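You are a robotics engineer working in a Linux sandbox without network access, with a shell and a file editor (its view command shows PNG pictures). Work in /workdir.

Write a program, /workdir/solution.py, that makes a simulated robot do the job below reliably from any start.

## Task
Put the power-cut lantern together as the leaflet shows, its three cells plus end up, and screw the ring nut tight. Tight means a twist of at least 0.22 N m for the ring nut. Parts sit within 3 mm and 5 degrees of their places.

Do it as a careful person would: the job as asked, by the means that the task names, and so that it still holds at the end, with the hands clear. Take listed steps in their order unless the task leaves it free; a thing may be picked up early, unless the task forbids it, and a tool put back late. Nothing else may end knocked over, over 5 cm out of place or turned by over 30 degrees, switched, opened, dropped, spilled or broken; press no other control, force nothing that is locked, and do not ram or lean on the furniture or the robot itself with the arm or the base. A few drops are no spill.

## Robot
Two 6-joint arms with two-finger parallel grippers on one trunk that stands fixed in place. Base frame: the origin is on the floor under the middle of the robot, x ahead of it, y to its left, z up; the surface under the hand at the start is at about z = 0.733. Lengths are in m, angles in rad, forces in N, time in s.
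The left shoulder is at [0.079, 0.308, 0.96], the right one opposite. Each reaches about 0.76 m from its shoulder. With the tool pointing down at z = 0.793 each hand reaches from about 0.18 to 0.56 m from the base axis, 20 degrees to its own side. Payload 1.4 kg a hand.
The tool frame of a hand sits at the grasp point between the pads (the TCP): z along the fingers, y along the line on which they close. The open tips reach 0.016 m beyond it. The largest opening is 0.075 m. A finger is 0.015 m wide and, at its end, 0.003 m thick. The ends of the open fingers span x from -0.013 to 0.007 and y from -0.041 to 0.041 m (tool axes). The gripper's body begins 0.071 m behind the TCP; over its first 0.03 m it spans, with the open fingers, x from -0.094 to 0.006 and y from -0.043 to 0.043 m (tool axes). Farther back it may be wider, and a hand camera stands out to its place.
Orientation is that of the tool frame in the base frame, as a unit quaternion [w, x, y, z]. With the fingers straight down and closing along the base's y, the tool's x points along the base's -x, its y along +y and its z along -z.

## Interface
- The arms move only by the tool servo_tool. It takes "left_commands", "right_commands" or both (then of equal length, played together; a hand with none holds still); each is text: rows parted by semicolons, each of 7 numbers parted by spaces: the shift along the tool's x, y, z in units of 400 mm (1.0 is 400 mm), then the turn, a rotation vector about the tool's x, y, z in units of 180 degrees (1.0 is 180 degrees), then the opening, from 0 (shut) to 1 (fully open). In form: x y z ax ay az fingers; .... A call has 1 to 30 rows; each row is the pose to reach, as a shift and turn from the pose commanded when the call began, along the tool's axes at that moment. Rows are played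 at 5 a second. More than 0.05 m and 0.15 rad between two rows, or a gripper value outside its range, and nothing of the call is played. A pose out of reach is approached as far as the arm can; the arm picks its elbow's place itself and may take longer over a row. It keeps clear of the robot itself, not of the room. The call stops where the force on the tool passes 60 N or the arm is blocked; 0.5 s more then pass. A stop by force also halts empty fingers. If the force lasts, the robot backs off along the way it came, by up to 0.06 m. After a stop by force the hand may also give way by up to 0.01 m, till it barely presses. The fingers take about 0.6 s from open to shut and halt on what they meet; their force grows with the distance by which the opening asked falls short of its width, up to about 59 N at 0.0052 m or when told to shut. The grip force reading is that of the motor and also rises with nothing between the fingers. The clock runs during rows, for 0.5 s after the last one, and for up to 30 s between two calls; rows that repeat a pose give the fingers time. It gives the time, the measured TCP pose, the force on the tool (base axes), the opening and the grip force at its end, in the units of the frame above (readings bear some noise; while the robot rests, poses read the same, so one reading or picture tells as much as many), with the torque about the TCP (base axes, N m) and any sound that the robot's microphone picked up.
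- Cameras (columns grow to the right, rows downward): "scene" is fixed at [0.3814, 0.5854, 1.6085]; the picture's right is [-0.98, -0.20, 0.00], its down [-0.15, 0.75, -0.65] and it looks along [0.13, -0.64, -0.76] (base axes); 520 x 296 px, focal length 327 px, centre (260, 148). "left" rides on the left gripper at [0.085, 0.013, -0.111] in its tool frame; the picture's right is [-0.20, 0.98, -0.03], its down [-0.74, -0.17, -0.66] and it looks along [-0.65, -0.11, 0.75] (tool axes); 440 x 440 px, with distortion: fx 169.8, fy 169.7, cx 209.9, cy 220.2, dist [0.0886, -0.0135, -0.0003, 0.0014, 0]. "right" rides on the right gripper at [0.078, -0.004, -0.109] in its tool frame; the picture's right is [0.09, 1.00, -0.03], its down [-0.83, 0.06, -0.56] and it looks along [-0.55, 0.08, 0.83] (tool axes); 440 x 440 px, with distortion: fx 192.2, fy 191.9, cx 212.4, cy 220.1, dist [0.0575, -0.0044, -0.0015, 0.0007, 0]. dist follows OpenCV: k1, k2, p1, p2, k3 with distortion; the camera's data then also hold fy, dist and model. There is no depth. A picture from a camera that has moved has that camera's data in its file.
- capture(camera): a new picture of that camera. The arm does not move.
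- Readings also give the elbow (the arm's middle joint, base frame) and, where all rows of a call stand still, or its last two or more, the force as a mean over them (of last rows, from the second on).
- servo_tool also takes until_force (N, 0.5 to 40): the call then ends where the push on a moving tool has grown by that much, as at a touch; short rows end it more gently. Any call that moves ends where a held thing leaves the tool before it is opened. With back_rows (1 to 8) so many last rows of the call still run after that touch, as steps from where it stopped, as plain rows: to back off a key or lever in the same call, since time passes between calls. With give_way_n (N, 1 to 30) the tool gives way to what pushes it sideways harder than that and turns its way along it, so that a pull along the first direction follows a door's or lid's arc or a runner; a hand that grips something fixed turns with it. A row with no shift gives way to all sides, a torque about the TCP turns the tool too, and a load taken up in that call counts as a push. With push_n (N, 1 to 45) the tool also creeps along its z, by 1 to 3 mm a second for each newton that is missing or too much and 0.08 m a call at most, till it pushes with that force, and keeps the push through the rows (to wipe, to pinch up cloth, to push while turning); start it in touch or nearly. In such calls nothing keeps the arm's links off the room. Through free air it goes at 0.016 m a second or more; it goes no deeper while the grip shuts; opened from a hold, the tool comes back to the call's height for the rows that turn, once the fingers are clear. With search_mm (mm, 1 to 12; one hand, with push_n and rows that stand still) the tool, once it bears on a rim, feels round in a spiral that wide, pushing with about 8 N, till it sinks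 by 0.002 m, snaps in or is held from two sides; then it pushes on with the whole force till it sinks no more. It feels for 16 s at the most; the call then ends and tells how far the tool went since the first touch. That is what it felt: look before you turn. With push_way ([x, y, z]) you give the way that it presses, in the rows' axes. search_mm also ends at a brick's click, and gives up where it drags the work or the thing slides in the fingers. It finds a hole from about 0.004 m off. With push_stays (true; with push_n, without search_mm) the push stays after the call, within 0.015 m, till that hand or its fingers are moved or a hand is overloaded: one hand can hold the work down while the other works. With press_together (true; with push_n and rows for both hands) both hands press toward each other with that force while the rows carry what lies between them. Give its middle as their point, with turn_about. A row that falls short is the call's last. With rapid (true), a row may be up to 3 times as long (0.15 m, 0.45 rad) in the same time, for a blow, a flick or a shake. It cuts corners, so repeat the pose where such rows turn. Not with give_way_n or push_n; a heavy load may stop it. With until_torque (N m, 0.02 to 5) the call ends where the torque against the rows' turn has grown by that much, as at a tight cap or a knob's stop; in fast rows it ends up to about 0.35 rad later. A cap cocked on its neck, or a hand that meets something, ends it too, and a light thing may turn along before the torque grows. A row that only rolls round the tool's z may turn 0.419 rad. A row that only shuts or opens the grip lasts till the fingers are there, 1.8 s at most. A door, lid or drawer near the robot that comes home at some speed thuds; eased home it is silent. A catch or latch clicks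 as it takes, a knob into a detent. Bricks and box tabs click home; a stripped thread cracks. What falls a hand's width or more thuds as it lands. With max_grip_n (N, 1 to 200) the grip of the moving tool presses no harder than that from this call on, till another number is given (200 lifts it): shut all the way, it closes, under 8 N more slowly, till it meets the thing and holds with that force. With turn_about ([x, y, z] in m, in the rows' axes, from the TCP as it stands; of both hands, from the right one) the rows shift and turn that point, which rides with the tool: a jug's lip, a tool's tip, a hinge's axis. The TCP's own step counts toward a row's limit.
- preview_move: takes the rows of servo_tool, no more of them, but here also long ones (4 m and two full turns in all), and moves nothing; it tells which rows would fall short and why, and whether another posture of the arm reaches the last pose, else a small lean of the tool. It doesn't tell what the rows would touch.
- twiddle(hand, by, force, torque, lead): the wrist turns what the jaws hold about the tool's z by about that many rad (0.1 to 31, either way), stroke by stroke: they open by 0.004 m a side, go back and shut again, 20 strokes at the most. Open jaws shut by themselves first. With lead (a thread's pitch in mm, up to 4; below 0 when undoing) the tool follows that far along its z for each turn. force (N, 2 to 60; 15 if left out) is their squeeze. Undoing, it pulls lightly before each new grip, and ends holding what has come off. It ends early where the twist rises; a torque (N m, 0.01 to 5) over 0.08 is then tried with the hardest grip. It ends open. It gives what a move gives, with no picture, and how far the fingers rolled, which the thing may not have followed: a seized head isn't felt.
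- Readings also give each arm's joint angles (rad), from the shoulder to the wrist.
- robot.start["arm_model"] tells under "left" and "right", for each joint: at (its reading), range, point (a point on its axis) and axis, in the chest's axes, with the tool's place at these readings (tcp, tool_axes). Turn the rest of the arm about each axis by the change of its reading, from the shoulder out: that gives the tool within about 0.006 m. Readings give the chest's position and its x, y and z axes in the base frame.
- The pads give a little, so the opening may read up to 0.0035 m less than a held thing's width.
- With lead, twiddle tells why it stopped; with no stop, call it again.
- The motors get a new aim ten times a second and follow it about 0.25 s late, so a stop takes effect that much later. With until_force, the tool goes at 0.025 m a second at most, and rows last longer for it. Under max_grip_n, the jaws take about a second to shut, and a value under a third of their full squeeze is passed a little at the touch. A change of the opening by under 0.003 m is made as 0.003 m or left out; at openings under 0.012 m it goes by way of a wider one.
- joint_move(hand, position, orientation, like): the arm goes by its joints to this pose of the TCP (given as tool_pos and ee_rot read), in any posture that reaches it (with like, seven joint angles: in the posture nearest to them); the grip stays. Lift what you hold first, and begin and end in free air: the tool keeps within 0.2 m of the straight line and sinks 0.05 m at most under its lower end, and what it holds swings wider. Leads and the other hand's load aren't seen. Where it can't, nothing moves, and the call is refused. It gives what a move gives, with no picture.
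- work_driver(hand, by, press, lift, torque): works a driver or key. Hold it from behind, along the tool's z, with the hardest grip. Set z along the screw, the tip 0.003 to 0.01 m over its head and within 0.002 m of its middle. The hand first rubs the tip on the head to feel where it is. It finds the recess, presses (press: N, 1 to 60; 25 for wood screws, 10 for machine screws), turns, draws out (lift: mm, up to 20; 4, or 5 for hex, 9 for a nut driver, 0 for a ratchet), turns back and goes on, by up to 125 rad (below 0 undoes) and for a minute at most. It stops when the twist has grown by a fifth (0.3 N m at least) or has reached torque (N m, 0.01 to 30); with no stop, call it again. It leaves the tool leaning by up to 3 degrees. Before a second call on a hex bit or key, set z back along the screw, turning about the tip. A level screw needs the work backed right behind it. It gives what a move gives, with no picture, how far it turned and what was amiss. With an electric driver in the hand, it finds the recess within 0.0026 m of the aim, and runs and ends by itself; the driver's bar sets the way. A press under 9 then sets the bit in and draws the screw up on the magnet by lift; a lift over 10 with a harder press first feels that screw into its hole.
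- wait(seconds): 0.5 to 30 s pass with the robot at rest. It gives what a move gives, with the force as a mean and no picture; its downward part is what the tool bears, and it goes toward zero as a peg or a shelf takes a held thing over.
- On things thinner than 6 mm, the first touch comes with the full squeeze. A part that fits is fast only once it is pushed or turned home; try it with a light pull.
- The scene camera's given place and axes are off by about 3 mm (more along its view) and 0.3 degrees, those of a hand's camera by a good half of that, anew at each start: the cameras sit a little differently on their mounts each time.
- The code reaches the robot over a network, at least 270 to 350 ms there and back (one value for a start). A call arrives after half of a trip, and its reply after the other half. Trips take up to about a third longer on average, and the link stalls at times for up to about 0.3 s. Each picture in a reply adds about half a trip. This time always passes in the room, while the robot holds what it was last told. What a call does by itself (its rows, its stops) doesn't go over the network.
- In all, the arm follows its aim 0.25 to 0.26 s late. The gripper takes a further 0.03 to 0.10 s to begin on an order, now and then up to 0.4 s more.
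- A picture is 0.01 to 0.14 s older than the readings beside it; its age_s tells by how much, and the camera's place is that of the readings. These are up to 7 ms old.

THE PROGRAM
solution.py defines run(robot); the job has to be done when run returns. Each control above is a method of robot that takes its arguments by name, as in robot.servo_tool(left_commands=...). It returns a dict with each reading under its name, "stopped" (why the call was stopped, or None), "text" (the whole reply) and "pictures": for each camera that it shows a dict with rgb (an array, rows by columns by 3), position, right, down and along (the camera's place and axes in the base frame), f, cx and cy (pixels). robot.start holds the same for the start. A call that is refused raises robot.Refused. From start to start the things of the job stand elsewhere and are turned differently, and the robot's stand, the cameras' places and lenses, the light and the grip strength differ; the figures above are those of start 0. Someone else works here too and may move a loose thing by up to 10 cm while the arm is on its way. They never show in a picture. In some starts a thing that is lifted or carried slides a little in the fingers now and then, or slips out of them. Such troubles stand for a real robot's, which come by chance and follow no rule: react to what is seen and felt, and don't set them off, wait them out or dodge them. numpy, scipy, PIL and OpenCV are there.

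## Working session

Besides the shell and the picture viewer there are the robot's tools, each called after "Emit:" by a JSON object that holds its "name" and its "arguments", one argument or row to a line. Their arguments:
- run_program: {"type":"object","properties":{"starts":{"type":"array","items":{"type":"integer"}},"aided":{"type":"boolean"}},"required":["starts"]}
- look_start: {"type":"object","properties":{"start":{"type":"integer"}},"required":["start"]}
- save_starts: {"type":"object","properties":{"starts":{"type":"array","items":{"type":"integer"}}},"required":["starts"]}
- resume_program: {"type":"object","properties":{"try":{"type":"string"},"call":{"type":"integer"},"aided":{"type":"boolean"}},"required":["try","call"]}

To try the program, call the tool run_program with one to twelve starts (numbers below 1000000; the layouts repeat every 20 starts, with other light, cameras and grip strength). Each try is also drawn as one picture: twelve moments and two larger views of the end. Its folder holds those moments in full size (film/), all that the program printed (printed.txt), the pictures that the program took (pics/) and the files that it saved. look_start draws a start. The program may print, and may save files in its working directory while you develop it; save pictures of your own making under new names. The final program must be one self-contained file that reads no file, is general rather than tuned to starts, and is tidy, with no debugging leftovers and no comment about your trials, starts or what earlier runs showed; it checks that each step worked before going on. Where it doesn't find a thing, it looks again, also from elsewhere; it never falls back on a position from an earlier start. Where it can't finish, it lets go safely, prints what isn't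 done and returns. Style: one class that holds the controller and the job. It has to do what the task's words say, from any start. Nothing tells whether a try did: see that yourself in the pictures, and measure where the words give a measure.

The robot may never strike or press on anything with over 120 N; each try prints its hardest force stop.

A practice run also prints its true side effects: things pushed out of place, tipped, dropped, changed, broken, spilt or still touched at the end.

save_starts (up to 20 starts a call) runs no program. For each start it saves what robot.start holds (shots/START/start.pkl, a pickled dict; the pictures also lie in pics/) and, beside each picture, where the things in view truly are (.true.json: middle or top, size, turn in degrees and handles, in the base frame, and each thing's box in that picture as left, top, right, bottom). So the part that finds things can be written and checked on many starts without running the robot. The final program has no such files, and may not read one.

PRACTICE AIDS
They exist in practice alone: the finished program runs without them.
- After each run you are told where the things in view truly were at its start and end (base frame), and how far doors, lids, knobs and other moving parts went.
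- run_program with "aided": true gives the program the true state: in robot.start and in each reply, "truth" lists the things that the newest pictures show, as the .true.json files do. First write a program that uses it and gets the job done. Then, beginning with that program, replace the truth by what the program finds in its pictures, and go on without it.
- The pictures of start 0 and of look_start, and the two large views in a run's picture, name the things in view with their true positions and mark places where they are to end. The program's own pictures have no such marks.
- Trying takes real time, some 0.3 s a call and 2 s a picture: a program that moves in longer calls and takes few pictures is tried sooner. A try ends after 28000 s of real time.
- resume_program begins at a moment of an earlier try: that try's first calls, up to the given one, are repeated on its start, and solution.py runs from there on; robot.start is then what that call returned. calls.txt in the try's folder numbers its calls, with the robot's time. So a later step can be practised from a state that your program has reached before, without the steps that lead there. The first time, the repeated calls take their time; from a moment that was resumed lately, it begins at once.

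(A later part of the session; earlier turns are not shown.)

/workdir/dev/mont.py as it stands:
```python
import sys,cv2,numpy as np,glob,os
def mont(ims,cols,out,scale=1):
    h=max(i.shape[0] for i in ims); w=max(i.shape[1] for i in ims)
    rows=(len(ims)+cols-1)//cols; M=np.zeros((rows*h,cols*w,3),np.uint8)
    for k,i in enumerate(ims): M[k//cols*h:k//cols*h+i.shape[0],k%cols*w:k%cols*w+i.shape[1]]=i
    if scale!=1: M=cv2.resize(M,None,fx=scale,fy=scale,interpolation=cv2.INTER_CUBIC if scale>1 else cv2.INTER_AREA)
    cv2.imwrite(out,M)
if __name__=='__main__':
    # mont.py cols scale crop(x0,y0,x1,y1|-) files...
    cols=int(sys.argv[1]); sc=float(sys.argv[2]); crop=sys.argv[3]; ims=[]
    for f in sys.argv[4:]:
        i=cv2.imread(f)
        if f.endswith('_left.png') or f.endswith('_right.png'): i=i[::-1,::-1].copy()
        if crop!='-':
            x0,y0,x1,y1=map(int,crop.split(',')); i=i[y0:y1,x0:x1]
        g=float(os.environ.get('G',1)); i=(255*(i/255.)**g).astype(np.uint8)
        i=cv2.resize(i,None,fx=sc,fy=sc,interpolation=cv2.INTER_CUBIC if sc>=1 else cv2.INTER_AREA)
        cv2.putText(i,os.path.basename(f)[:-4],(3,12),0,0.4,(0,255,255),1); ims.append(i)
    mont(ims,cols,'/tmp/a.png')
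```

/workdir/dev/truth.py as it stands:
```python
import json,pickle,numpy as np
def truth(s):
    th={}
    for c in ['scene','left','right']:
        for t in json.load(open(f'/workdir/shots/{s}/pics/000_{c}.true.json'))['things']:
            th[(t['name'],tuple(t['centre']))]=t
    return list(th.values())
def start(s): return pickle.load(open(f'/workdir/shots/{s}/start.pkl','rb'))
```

```bash
cd /workdir; cat src/80_nut.py src/90_main.py; cat dev/rec.py dev/build.sh dev/ed.py dev/lg.sh dev/lk.py; ls dev runs
```

```text
    # ---------------------------------------------------------------- screwing

    def on_nut(self, yaws, tilt):
        """Poses of the tool that grip the nut on the rod."""
        return pose(carry(self.base.pose, (PARTS["nut"].seat - 1.5) * MM * Z), spin(Z, yaws)) @ self.grasps("nut", tilt)

    def best_stroke(self):
        """The arm, tilt and first and last yaw of a long and nearly upright clockwise stroke."""
        yaws, strokes = np.arange(200, -200, -5) * DEG, [Record(merit=-np.inf)]
        for arm in self.arms:
            for tilt in np.arange(0, 65, 5) * DEG:
                tools = self.on_nut(yaws, tilt)
                angles, slack = self.solve(arm, tools)
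                centres, radii = self.body_balls(arm, angles, self.gape("nut", True))
                free = (slack > 0.03) & np.isfinite(self.tightness(self.clearance((), centres), radii))
                free &= np.abs(yaws - angles[:, 0]) < np.pi
                for first, last in np.flatnonzero(np.diff(np.r_[0, free, 0])).reshape(-1, 2) - [0, 1]:
                    strokes.append(Record(merit=np.log(yaws[first] - yaws[last] + 0.01) - tilt,
                                          arm=arm, tilt=tilt, first=yaws[first], last=yaws[last]))
        return max(strokes, key=lambda stroke: stroke.merit)

    def circle(self, stroke, begin, end, **options):
        """Lead the hand around the rod from one yaw to another."""
        yaws = begin + (end - begin) * self.eased(abs(end - begin) / 0.13)
        self.follow(stroke.arm, self.solve(stroke.arm, self.on_nut(yaws, stroke.tilt))[0], **options)

    def wind(self, nut, stroke, twists):
        """Grip the nut and turn it by one stroke, or till it is tight, which it tells.

        The hand presses the lantern to the table, the harder the more the twist grows, so that it can't turn along.
        """
        arm, yaw, grown = stroke.arm, stroke.first, 0
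        self.set_fingers(arm, 0)
        if not self.grips(arm, nut):
            raise RuntimeError(f"the grip on the nut reads {self.width(arm) / MM:.0f} mm")
        while yaw > stroke.last and grown < TIGHT:
            most = max(twists[-3:]) - np.median(twists[:12]) if twists else 0
            step = min(yaw - stroke.last, (40 if most < 0.1 else 10) * DEG)
            self.circle(stroke, yaw, yaw - step, lift=-min(2 + len(twists), 10) - min(60 * max(most, 0), 22))
            nut.local, yaw = nut.local @ pose(-step * THREAD_LEAD * Z, spin(Z, -step)), yaw - step
            twists.append(self.reply[arm.name + "_moment"][2])
            grown = twists[-1] - np.median(twists[:12])
        self.circle(stroke, yaw, yaw, lift=0)
        self.set_fingers(arm, self.gape("nut"))
        if grown < TIGHT:
            self.circle(stroke, yaw, stroke.first)
        return grown >= TIGHT

    def screw(self, nut):
        """Screw the nut down the rod till it is tight."""
        stroke = self.best_stroke()
        arm, middle = stroke.arm, (stroke.first + stroke.last) / 2
        tool = self.on_nut(middle, stroke.tilt + 0.35)
        self.park(self.other(arm))
        arm.opening = self.gape("nut")
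        self.travel(arm, self.solve(arm, pose(0.7 * self.way_back(tool)) @ tool)[0])
        self.check(arm.camera, self.base)
        self.slide(arm, self.on_nut(middle, stroke.tilt), 0.008)
        self.circle(stroke, middle, stroke.first)
        for _ in range(int(MOST_TURNS * 2 * np.pi / (stroke.first - stroke.last))):
            self.check(arm.camera, self.base)
            self.settle(arm, self.on_nut(stroke.first, stroke.tilt), 2 * MM)
            if self.wind(nut, stroke, self.twists):
                self.tight = True
                return
        raise RuntimeError("the nut doesn't get tight")

    # ---------------------------------------------------------------- the job

    def loose(self):
        """The parts that are still to be fitted, in the leaflet's order."""
        return [part for part in self.parts[1:] if part.parent is not self.base]

    def next_leg(self, due):
        """The best leg toward the lantern for one of these like parts; the hardest seat is filled first."""
        seats = self.base.pose @ self.seats(due[0].kind)
        costs = [self.holds(due[0].kind, seat, True, self.riders(self.base))[0].min() for seat in seats]
        for seat in seats[np.argsort(costs)[::-1]]:
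            leg = min((self.route(part, [seat], True) for part in due), key=lambda leg: leg.cost)
            if leg.cost < HOPELESS:
                break
        return leg

    def clearing(self, part):
        """A leg that takes away what stands in the way of gripping a part, if there is such a thing."""
        for other in self.loose():
            rest = [thing for thing in self.others(part) if thing is not other]
            if other is not part and np.isfinite(self.holds(part.kind, part.pose, False, rest)[0].min()):
                goals = [goal for goal in self.rests(other) if norm(place_of(goal - part.pose)) > 0.2]
                if goals and np.isfinite((leg := self.route(other, goals, False)).cost):
                    return leg
        return None

    def plan(self):
        """The next leg of the job; None if the part that is due has to be dragged nearer first."""
        loose = self.loose()
        due = [part for part in loose if part.kind == loose[0].kind]
        for part in filter(self.holder, self.things):
            return self.next_leg([part]) if part in due else self.route(part, self.rests(part), False)
        movable = due[0].kind in ("cell", "housing", "tower")
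        if not self.sited and (leg := self.better_site(loose)):
            return leg
        self.sited = True
        if (leg := self.next_leg(due)).cost < HOPELESS:
            return leg
        if np.isinf(self.holds(due[0].kind, due[0].pose, False, self.others(due[0]))[0].min()) and (leg := self.clearing(due[0])):
            return leg
        return self.better_site(loose) if movable else None

    def advance(self):
        """Do the next step of the job."""
        if self.area is None:
            self.first_survey()
        elif self.missing() or any(thing.misses >= LOST for thing in self.things):
            self.survey()
        if not self.loose():
            self.screw(self.parts[-1])
        elif not (leg := self.plan()):
            self.drag(self.loose()[0])
        else:
            if not self.holder(leg.part):
                self.pick(leg.arm, leg.part, leg.grasp)
            if leg.seated:
                self.insert(leg.arm, leg.part, min(self.seats(leg.part.kind), key=lambda seat: norm(self.base.pose @ seat - leg.goal)))
            else:
                self.put_down(leg.arm, leg.part, leg.goal)

    def recover(self):
        """After a mishap: find out what is still held, and get the hands free."""
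        for arm in self.arms:
            load = self.load(arm)
            with suppress(RuntimeError):
                self.set_fingers(arm, 0 if load else min(self.width(arm) + 0.012, FULL_OPENING), GRIP_FORCE)
            if load and not self.grips(arm, load):
                self.forget(load)
            with suppress(RuntimeError):
                if self.load(arm):
                    self.hoist(arm, load)
                elif arm.lift or self.crowding(arm, arm.angles[None]) < 0.01:
                    self.slide(arm, pose(self.way_back(arm.hand.pose)) @ arm.hand.pose, lift=0)

    def work(self):
        """Do the job, and print what isn't done if it can't be finished."""
        for _ in range(MOST_STEPS):
            try:
                self.advance()
            except RuntimeError as mishap:
                print(f"Trying again: {mishap}.")
                self.recover()
            if self.tight:
                break
        for arm in self.arms:
            with suppress(RuntimeError):
                self.park(arm)
        print("The lantern is put together and its nut is tight." if self.tight else
              "Not done: " + ", ".join([f"fitting the {part.kind}" for part in self.loose()] + ["tightening the nut."]))


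def run(robot):
    LanternJob(robot).work()
# dev helpers for runs: recording proxy, truth comparison
import os; os.environ['OMP_NUM_THREADS']=os.environ['OPENBLAS_NUM_THREADS']='1'
from off import *
from lib import watchdog
import traceback
class Rec:
    def __init__(s,robot): s.robot=robot; s.start=robot.start; s.Refused=robot.Refused; s.n=0; s.truth=robot.start.get('truth') or []; s.f=open('log.txt','w',buffering=1)
    def __getattr__(s,n):
        def f(**k):
            r=getattr(s.robot,n)(**k); s.n+=1; s.last=r
            if n=='capture': s.truth=r.get('truth') or []
            extra=[l for l in r['text'].split('\n') if not l.startswith(('clock','left_','right_','chest','left joints','right joints','truth')) and l.strip()]
            if extra and n!='capture': print('#%d !!'%s.n,' / '.join(extra)[:300],file=s.f)
            return r
        return f
def errors(J,T):
    T=things_of(T); o=[]
    for p in J.things:
        c=[(J.middle(p)-J.middle(t))/MM for t in T if t.kind==p.kind]
        if c: o.append('%s %.0f %.0f %.0f'%(p.kind[:3],*min(c,key=norm)))
    return ' | '.join(o)+' missing '+str([p.kind for p in J.missing()])
class Dev(LanternJob):
    """logs every look and move to log.txt"""
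    seatnow=None
    def say(s,*a): print('#%d t%.0f'%(s.robot.n,s.reply['clock']),*a,file=s.robot.f)
    def state(s): return {k:v for k,v in s.__dict__.items() if k not in('robot','views','sketches')}
    def dump(s): pickle.dump(s.state(),open('state%03d.pkl'%s.robot.n,'wb'))
    @classmethod
    def again(c,R,run,call):
        s=c.__new__(c); s.__dict__.update(pickle.load(open('/workdir/runs/%s/state%03d.pkl'%(run,call),'rb'))); s.robot=R; R.n=call; s.views=[]; s.sketches={}; return s
    def rel(s):
        if s.seatnow is None: return ''
        p,seat=s.seatnow; M=inverse(s.base.pose@seat)@p.pose; d=axes_of(s.base.pose)@place_of(M)/MM; t=(p.pose[:2,2]-s.base.pose[:2,2])/DEG
        return ' rel %.1f %.1f %.1f tilt %.1f %.1f'%(*d,*t)
    def advance(s):
        s.dump(); s.say('STEP')
        try: super().advance()
        except RuntimeError as e:
            s.say('MISHAP',e,' > '.join(f.name for f in traceback.extract_tb(sys.exc_info()[2]) if 'rec.py' not in f.filename)); raise
    def insert(s,arm,part,seat):
        s.seatnow=(part,seat); s.say('INSERT',part.kind,arm.name)
        try: super().insert(arm,part,seat); s.say('SEATED',part.kind,s.rel())
        finally: s.seatnow=None
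    def put_down(s,arm,part,goal): s.say('PUT',part.kind,arm.name,goal[:3,3],goal[:3,2]); return super().put_down(arm,part,goal)
    def drag(s,part): s.say('DRAG',part.kind); return super().drag(part)
    def survey(s):
        s.say('SURVEY',[(t.kind,t.misses) for t in s.things if t.misses],[p.kind for p in s.missing()]); super().survey()
    def search(s,views,kind,lying):
        r=super().search(views,kind,lying); s.say('search',kind,lying,'%.2f'%r.likeness,*((s.middle(r),r.pose[:3,2]) if r.likeness else ())); return r
    def pick(s,arm,part,grasp):
        s.say('PICK',part.kind,arm.name,'angle %.0f'%(np.arccos(-grasp[2,2])/DEG),s.middle(part)); return super().pick(arm,part,grasp)
    def catch(s,view,frame,doubt):
        b=inverse(view.camera.pose)@frame.pose; super().catch(view,frame,doubt); d=step_of(inverse(b)@inverse(view.camera.pose)@frame.pose)/MM_DEG
        if norm(d)>.01: s.caught+=' CATCH %s %s'%(getattr(frame,'kind','table'),'%.0f %.0f %.0f/%.0f %.0f %.0f'%tuple(d) if frame is not s.table else '')
    def follow(s,arm,path,*a,**k):
        try: super().follow(arm,path,*a,**k)
        finally: s.say(arm.name[0],sys._getframe(1).f_code.co_name,sys._getframe(2).f_code.co_name,'miss %.1f %.1f %.1f'%tuple((carry(arm.hand.pose,PAD)-carry(s.hand_at(arm,path[-1]),PAD))/MM),'lift %.2f w %.1f'%(arm.lift,s.width(arm)/MM),'Fz %.0f Mz %.2f'%(s.reply[arm.name+'_wrist_force'][2],s.reply[arm.name+'_moment'][2]),s.rel())
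    def look(s,camera,*a):
        st=pickle.dumps((s.state(),camera,a)); s.caught=''
        b=camera.pose; v=super().look(camera,*a); n=s.robot.n; pic=dict(s.robot.last['pictures'][camera.name]); pic['rgb']=cv2.imencode('.png',np.asarray(pic['rgb'],np.uint8))[1]
        pickle.dump((st,pic,s.robot.truth),open('look%03d.pkl'%n,'wb'))
        cv2.imwrite('v%03d.jpg'%n,draw(s,v,s.things)); T=things_of(s.robot.truth); o=''
        if s.seatnow:
            p,seat=s.seatnow; B=[t for t in T if t.kind=='base']; P=[t for t in T if t.kind==p.kind]
            if B and P: o=' true %.0f %.0f %.0f'%tuple((min((t.pose[:3,3] for t in P),key=lambda q:norm(q-p.pose[:3,3]))-B[0].pose[:3,3]-axes_of(s.base.pose)@place_of(seat))/MM)
        elif not s.loose(): o=str([(t['centre'],t['yaw'],t['tilt']) for t in s.robot.truth if t['name'].split()[-1] in('nut','base')])
        L=' '.join('%s%s%.0f'%(t.kind[:2] if t.kind!='hood' else 'hd','*' if t in a else '',100*t.__dict__.pop('likeness')) for t in s.things if hasattr(t,'likeness'))
        s.say('look',camera.name,'fix %.1f %.1f %.1f'%tuple((carry(camera.pose,.14*Z)-carry(b,.14*Z))/MM),s.rel(),o,'[',L,']',s.caught); return v
def oops():
    e=sys.exc_info(); print('EXC',' > '.join('%s:%d'%(f.name,f.lineno) for f in traceback.extract_tb(e[2]) if 'rec.py' not in f.filename),repr(e[1])[:200])
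def go(robot,*at,limit=4000):
    watchdog(limit); R=Rec(robot); t=time.time()
    J=Dev.again(R,*at) if at else Dev(R)
    try: J.work()
    except Exception: oops()
    print('real %.0f s, cpu %.0f s'%(time.time()-t,time.process_time()))
#!/bin/bash
cd /workdir; cat src/*.py > dev/job.py; python3 -m py_compile dev/job.py
def sub(p,a,b):
    p='/workdir/src/'+p if '/' not in p else p; s=open(p).read(); assert s.count(a)==1,(p,a,s.count(a)); open(p,'w').write(s.replace(a,b))
def method(p,name,text):
    "replace (or with text='' delete) a method, decorators included"
    import re
    p='/workdir/src/'+p; s=open(p).read()
    m=re.search(r'(    @staticmethod\n)?    def %s\(.*?\n(?=    @staticmethod\n|    def |    # ---|\Z)'%name,s,re.S); assert m,(p,name)
    open(p,'w').write(s[:m.start()]+(text.strip('\n')+'\n\n' if text else '')+s[m.end():])
#!/bin/bash
# lg.sh run from to [width]
awk -v a=$2 -v b=$3 '{n=substr($1,2)+0; if(n>=a&&n<=b){$2="";print}}' /workdir/runs/$1/log.txt | sed -E 's/ +/ /g; s/ lift/ L/; s/ Mz \S+//; s/miss/m/; s/ tilt/ t/' | cut -c1-${4:-170}
# offline re-run of a recorded look: lk.py run n n n ... -> /tmp/a.png (crops round the base / load)
from off import *
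def load(run,n):
    st,pic,T=pickle.load(open('/workdir/runs/%s/look%03d.pkl'%(run,n),'rb')); d,cam,a=pickle.loads(st); pic['rgb']=cv2.imdecode(pic['rgb'],1)
    J=LanternJob.__new__(LanternJob); J.__dict__.update(d); J.views=[]; J.sketches={}; J.solids={k:J.read_profile(t) for k,t in PROFILES.items()}
    J.robot=Record(capture=lambda camera:{'pictures':{camera:pic}}); return J,cam,a,T
def crop(J,v,point,scale=4,size=400,things=None):
    im=draw(J,v,J.things if things is None else things,scale); c=(J.project(v,point)[0]+.5)*scale
    if v.image.shape[0]==440: c=440*scale-c
    return cv2.getRectSubPix(im,(size,size),tuple(np.round(c)+.5))
if __name__=='__main__':
    import os; ims=[]; sc=int(os.environ.get('S',3))
    for n in sys.argv[2:]:
        J,cam,a,T=load(sys.argv[1],int(n)); v=J.look(cam,*a); t=next(filter(J.holder,J.things),a[0] if a else J.things[-1])
        for th in ([None,[]] if os.environ.get('RAW') else [None]):
            im=crop(J,v,place_of(t.pose),sc,things=th); cv2.putText(im,n,(3,14),0,.5,(0,255,255)); ims.append(im)
    mont(ims,min(4,len(ims)),'/tmp/a.png')
dev:
__pycache__
aud.py
bl.py
bl2.py
build.sh
cal1.py
cal10.py
cal2.pkl
cal2.py
cal3.py
cal4.pkl
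cal4.py
cal5.py
cal6.py
cal7.py
cal8.py
cal9.pkl
cal9.py
calposes.pkl
calposes.py
ed.py
job.py
job0.py
kin.py
kin2.py
lay.py
lg.sh
lib.py
lk.py
mont.py
off.py
off0.py
plot.py
rec.py
replay.py
sim.py
t1.py
t10.py
t11.py
t12.py
t13.py
t2.py
t3.py
t4.py
t5.py
t6.py
t7.py
t8.py
t9.py
truth.py
vote.py
vshow.py

runs:
003_start0
005_start0
005_start1
006_start0
007_start2
008_start2
009_start13
009_start16
009_start2
009_start4
010_start13
010_start16
010_start2
010_start4
011_start1
011_start11
011_start12
011_start13
011_start16
011_start18
011_start2
011_start3
011_start4
011_start5
011_start8
011_start9
012_start0
013_start12
013_start13
013_start6
014_start0
015_start12
015_start26
015_start32
015_start33
015_start6
015_start7
016_start12
017_start12
018_start12
019_start12
020_start12
021_start12
022_start12
023_start12
024_start2
024_start6
024_start9
```

```bash
cd /workdir; cat dev/off.py dev/lib.py dev/sim.py | head -150; grep -E "PICK|PUT|INSERT|SEATED|MISHAP|SURVEY|DRAG|\!\!" runs/024_start2/log.txt | cut -c1-200
```

```text
import sys,pickle,time,glob; sys.path.insert(0,'/workdir/dev')
from job import *
import job
from mont import mont
np.set_printoptions(precision=2,suppress=True,linewidth=170)
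def things_of(T):
    out=[]
    for t in T:
        k=t['name'].split()[-1]
        if k=='leaflet': continue
        c=np.array(t['centre'],float); R=spin(Z,t['yaw']*DEG)
        if t['tilt']>60 and t['tilt']<120: R=R@spin(Y,t['tilt']*DEG); c=c-R[:,2]*t['size'][2]/2
        else: c[2]=t['foot_top_z'][0]
        out.append(Record(kind=k,pose=pose(c,R)))
    return out
def draw(J,view,things,scale=2,others=(),crop=None,gamma=.7,col=(0,0,255)):
    im=(255*(np.clip(view.image[:,:,::-1],0,255)/255.)**gamma).astype(np.uint8); im=cv2.resize(im,None,fx=scale,fy=scale,interpolation=cv2.INTER_CUBIC)
    px=np.zeros((0,2))
    if things:
        px=J.project(view,J.outline(view,things,others)[0])[0]
        for p in px: cv2.circle(im,tuple(np.round(((p+.5)*scale-.5)*16).astype(int)),10,col,-1,cv2.LINE_AA,4)
    if crop and len(px):
        c=((px.min(0)+px.max(0))/2*scale); im=cv2.getRectSubPix(im,crop,tuple(np.round(c)+.5))
    return im[::-1,::-1].copy() if view.image.shape[0]==440 else im
import numpy as np, pickle, time
from scipy.spatial.transform import Rotation as Rot
np.set_printoptions(precision=4,suppress=True,linewidth=170)
DOWN=np.diag([-1.,1,-1])
def rv(w):
    a=np.sqrt(w[0]*w[0]+w[1]*w[1]+w[2]*w[2])
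    K=np.array([[0,-w[2],w[1]],[w[2],0,-w[0]],[-w[1],w[0],0.]])
    if a<1e-9: return np.eye(3)+K
    return np.eye(3)+np.sin(a)/a*K+(1-np.cos(a))/a**2*K@K
def lg(R): return Rot.from_matrix(R).as_rotvec()
def ori(yaw,tilt): return rv([0,0,np.radians(yaw)])@rv([0,-np.radians(tilt),0])@DOWN
def pose(r,h): return np.array(r[h+'_tool_pos']), Rot.from_quat(r[h+'_ee_rot'],scalar_first=True).as_matrix()
IDX=[0,1,3,4,5,6]
class Kin:
    def __init__(s,start,h):
        m=start['arm_model'][h]; c=np.array([0,0,0.9602]); s.h=h
        s.at=np.array(m['at'])[IDX]; s.rng=np.array(m['range'])[IDX]; s.pt=np.array(m['point'])[IDX]+c
        s.ax=np.array(m['axis'])[IDX]; s.ax/=np.linalg.norm(s.ax,axis=1)[:,None]
        s.tcp=np.array(m['tcp'])+c; s.R=Rot.from_matrix(np.array(m['tool_axes']).T).as_matrix()
    def fk(s,q,full=False):
        R=np.eye(3); t=np.zeros(3); P=[];A=[]
        for i in range(6):
            P.append(R@s.pt[i]+t); A.append(R@s.ax[i])
            r=rv(s.ax[i]*(q[i]-s.at[i])); t=t+R@(s.pt[i]-r@s.pt[i]); R=R@r
        p=R@s.tcp+t
        if full: return p,R@s.R,np.array(P),np.array(A)
        return p,R@s.R
    def jac(s,q):
        p,R,P,A=s.fk(q,True); return np.vstack([np.cross(A,p-P).T,A.T])
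    def ik(s,p,R,q):
        q=np.array(q,float)
        for k in range(60):
            p1,R1,P,A=s.fk(q,True); e=np.r_[p-p1,0.2*lg(R@R1.T)]
            if np.abs(e).max()<1e-6: break
            J=np.vstack([np.cross(A,p1-P).T,0.2*A.T]); d=np.linalg.solve(J.T@J+1e-5*np.eye(6),J.T@e)
            q=np.clip(q+d*min(1,0.3/np.abs(d).max()),s.rng[:,0],s.rng[:,1])
        return q,np.abs(e).max()
    def read(s,r):
        return s.ik(*pose(r,s.h),np.array(r[s.h+'_joint angles'])[IDX])[0]
class Bot:
    def __init__(s,robot):
        s.robot=robot; s.r=robot.start; s.kin={h:Kin(robot.start,h) for h in('left','right')}
        s.cmd={h:pose(s.r,h) for h in s.kin}; s.qc={h:s.kin[h].read(s.r) for h in s.kin}; s.g={h:1. for h in s.kin}; s.log=[]; s.pics=[]
    def q(s,h): return s.kin[h].read(s.r)
    def play(s,h,qs,g=None,**kw):
        if g is not None: s.g[h]=g
        p0,R0=s.cmd[h]; rows=[]
        for q in qs:
            p,R=s.kin[h].fk(q); rows.append(np.r_[R0.T@(p-p0)/0.4,lg(R0.T@R)/np.pi,s.g[h]])
        s.r=s.robot.servo_tool(**{h+'_commands':';'.join(' '.join('%.7f'%v for v in row) for row in rows)},**kw)
        s.cmd[h]=(p,R); s.qc[h]=np.array(qs[-1])
        s.log.append(dict(h=h,qs=np.array(qs),q=s.q(h),r={k:v for k,v in s.r.items() if k!='pictures'}))
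        if s.r['stopped']: print('STOP',s.r['stopped'])
        return s.r
    def line(s,h,p,R,g=None,**kw):
        p0,R0=s.cmd[h]; d=np.array(p)-p0; w=lg(R@R0.T); n=int(max(np.linalg.norm(d)/0.03,np.linalg.norm(w)/0.1))+1
        q=s.qc[h]; qs=[]
        for k in range(1,n+1):
            q,e=s.kin[h].ik(p0+d*k/n,rv(w*k/n)@R0,q); qs.append(q)
        if e>1e-3: print('unreach',h,p,e)
        return s.play(h,qs+[q],g,**kw)
    def snap(s,c,tag=''):
        r=s.robot.capture(camera=c); s.pics.append(dict(cam=c,tag=tag,pic=r['pictures'][c],truth=r.get('truth'),r={k:v for k,v in s.r.items() if k!='pictures'},qc=dict(s.qc))); return r
    def save(s): pickle.dump(dict(log=s.log,pics=s.pics,start=s.robot.start),open('data.pkl','wb'))
DB=np.array([6.7,26,17.5,25.5,19,14.5])*1e-3; BIAS=np.array([0,-3.5,-4,-0.5,0,0])*1e-3
class Bot2(Bot):
    def path(s,h,qs,g=None,**kw):
        q=s.q(h); off=s.qc[h]-q; out=[]
        for i,t in enumerate(qs):
            d=t-q; mv=np.abs(d)>3e-4; off=np.where(mv,BIAS+DB*np.sign(d),off)
            if i==0: out+= [(s.qc[h]+q+0.9*off)/2,q+0.9*off]
            out.append(t+off); q=np.where(mv,t,q)
        rows=[];prev=s.qc[h]
        for c in out:
            (p0,R0),(p1,R1)=s.kin[h].fk(prev),s.kin[h].fk(c)
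            n=int(max(np.linalg.norm(p1-p0)/0.04,np.linalg.norm(lg(R0.T@R1))/0.12))+1
            rows+=[prev+(c-prev)*k/n for k in range(1,n+1)]; prev=c
        rows.append(rows[-1])
        for i in range(0,len(rows),30): s.play(h,rows[i:i+30],g,**kw)
        return s.r
    def go(s,h,p,R,g=None,step=0.025,fine=0,joint=False,**kw):
        k=s.kin[h]; q=s.q(h); p0,R0=k.fk(q); d=np.array(p)-p0; w=lg(R@R0.T); n=int(max(np.linalg.norm(d)/step,np.linalg.norm(w)/0.09))+3; qs=[]
        for i in range(1,n+1):
            u=i/n; u=u-np.sin(2*np.pi*u)/2/np.pi*0.7
            q,e=k.ik(p0+d*u,rv(w*u)@R0,q); qs.append(q)
        if e>1e-3: print('unreach',h,p,e)
        s.path(h,qs,g,**kw)
        for i in range(fine):
            if np.linalg.norm(pose(s.r,h)[0]-p)<0.0012: break
            s.go(h,p,R)
        return s.r
    def grip(s,h,g,**kw): return s.play(h,[s.qc[h]]*4,g,**kw)
def find(tr,name,i=0): return [t for t in tr if name in t['name']][i]
def watchdog(seconds):
    import threading,os,sys,faulthandler
    def end():
        print('WATCHDOG',flush=True); faulthandler.dump_traceback(file=open('watchdog.txt','w')); os._exit(1)
    t=threading.Timer(seconds,end); t.daemon=True; t.start()
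# offline: a job whose things are put in from the truth
from off import *
from truth import *
def make(s):
    J=LanternJob(Record(start=start(s))); T=things_of(truth(s))
    J.table.local=pose(Z*[t for t in T if t.kind=='base'][0].pose[2,3]); J.refresh()
    for t in T: J.attach([p for p in J.missing() if p.kind==t.kind][0],J.table,t.pose,[0]*6)
    P=np.array([J.middle(t)[:2] for t in J.things]); J.area=ConvexHull(P); J.room=ConvexHull(np.r_[P,ROBOT_SIDES])
    return J
#20 t69 PICK base right angle 50 [ 0.5318 -0.0338  0.7496]
#29 t99 PUT base right [0.5    0.04   0.7296] [0. 0. 1.]
#37 t116 PICK cell right angle 50 [ 0.4484 -0.3851  0.7597]
#45 t136 INSERT cell right
#62 t169 SEATED cell  rel -0.2 -1.6 -0.0 tilt 0.6 0.4
#62 t169 PICK cell left angle 55 [ 0.2813 -0.2723  0.7601]
#72 t195 INSERT cell left
#104 t281 MISHAP the cell doesn't go in advance > insert > thread
#107 t286 INSERT cell left
#126 t322 SEATED cell  rel -0.1 0.5 0.0 tilt -0.2 -0.6
#126 t322 PICK cell right angle 50 [0.4351 0.1199 0.7599]
#137 t347 INSERT cell right
#154 t378 SEATED cell  rel 1.1 -0.3 -0.0 tilt -0.2 0.1
#154 t378 PICK housing left angle 55 [0.5738 0.1571 0.7652]
#163 t400 INSERT housing left
#184 t456 MISHAP the housing sticks advance > insert > thread
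#187 t462 INSERT housing left
#212 t509 SEATED housing  rel -0.3 -0.6 -0.2 tilt 0.1 0.0
#212 t509 PICK tower left angle 40 [0.4449 0.2693 0.7553]
#215 t519 MISHAP the tower isn't where it was advance > pick > check
#217 t523 SURVEY [('tower', 2)] []
#222 t530 PICK tower left angle 40 [0.445 0.269 0.755]
#224 t537 MISHAP the tower isn't where it was advance > pick > check
#226 t541 SURVEY [('tower', 2)] []
#239 t600 PICK tower left angle 30 [0.397  0.3182 0.7547]
#249 t654 INSERT tower left
#268 t692 SEATED tower  rel 1.3 -1.4 0.6 tilt -1.5 1.0
#268 t692 PICK globe right angle 35 [0.3576 0.1112 0.7636]
#278 t717 INSERT globe right
#308 t777 SEATED globe  rel -0.3 -0.6 -0.2 tilt 1.1 0.9
#308 t777 PICK hood right angle 35 [ 0.5139 -0.1958  0.7417]
#318 t802 INSERT hood right
#341 t843 SEATED hood  rel 1.3 -0.2 -0.4 tilt -0.4 -0.3
#341 t843 PICK nut left angle 80 [ 0.3375 -0.0677  0.743 ]
#352 t873 INSERT nut left
#368 t908 SEATED nut  rel 0.9 -0.5 -0.2 tilt -0.4 -0.0
#385 t958 MISHAP the grip on the nut reads 34 mm advance > screw > wind
#427 t1068 MISHAP the grip on the nut reads 34 mm advance > screw > wind
#440 t1098 MISHAP the grip on the nut reads 3 mm advance > screw > wind
#452 t1128 MISHAP the grip on the nut reads 34 mm advance > screw > wind
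#475 t1185 MISHAP the grip on the nut reads 35 mm advance > screw > windgrep: warning: stray \ before !
grep: warning: stray \ before !
```

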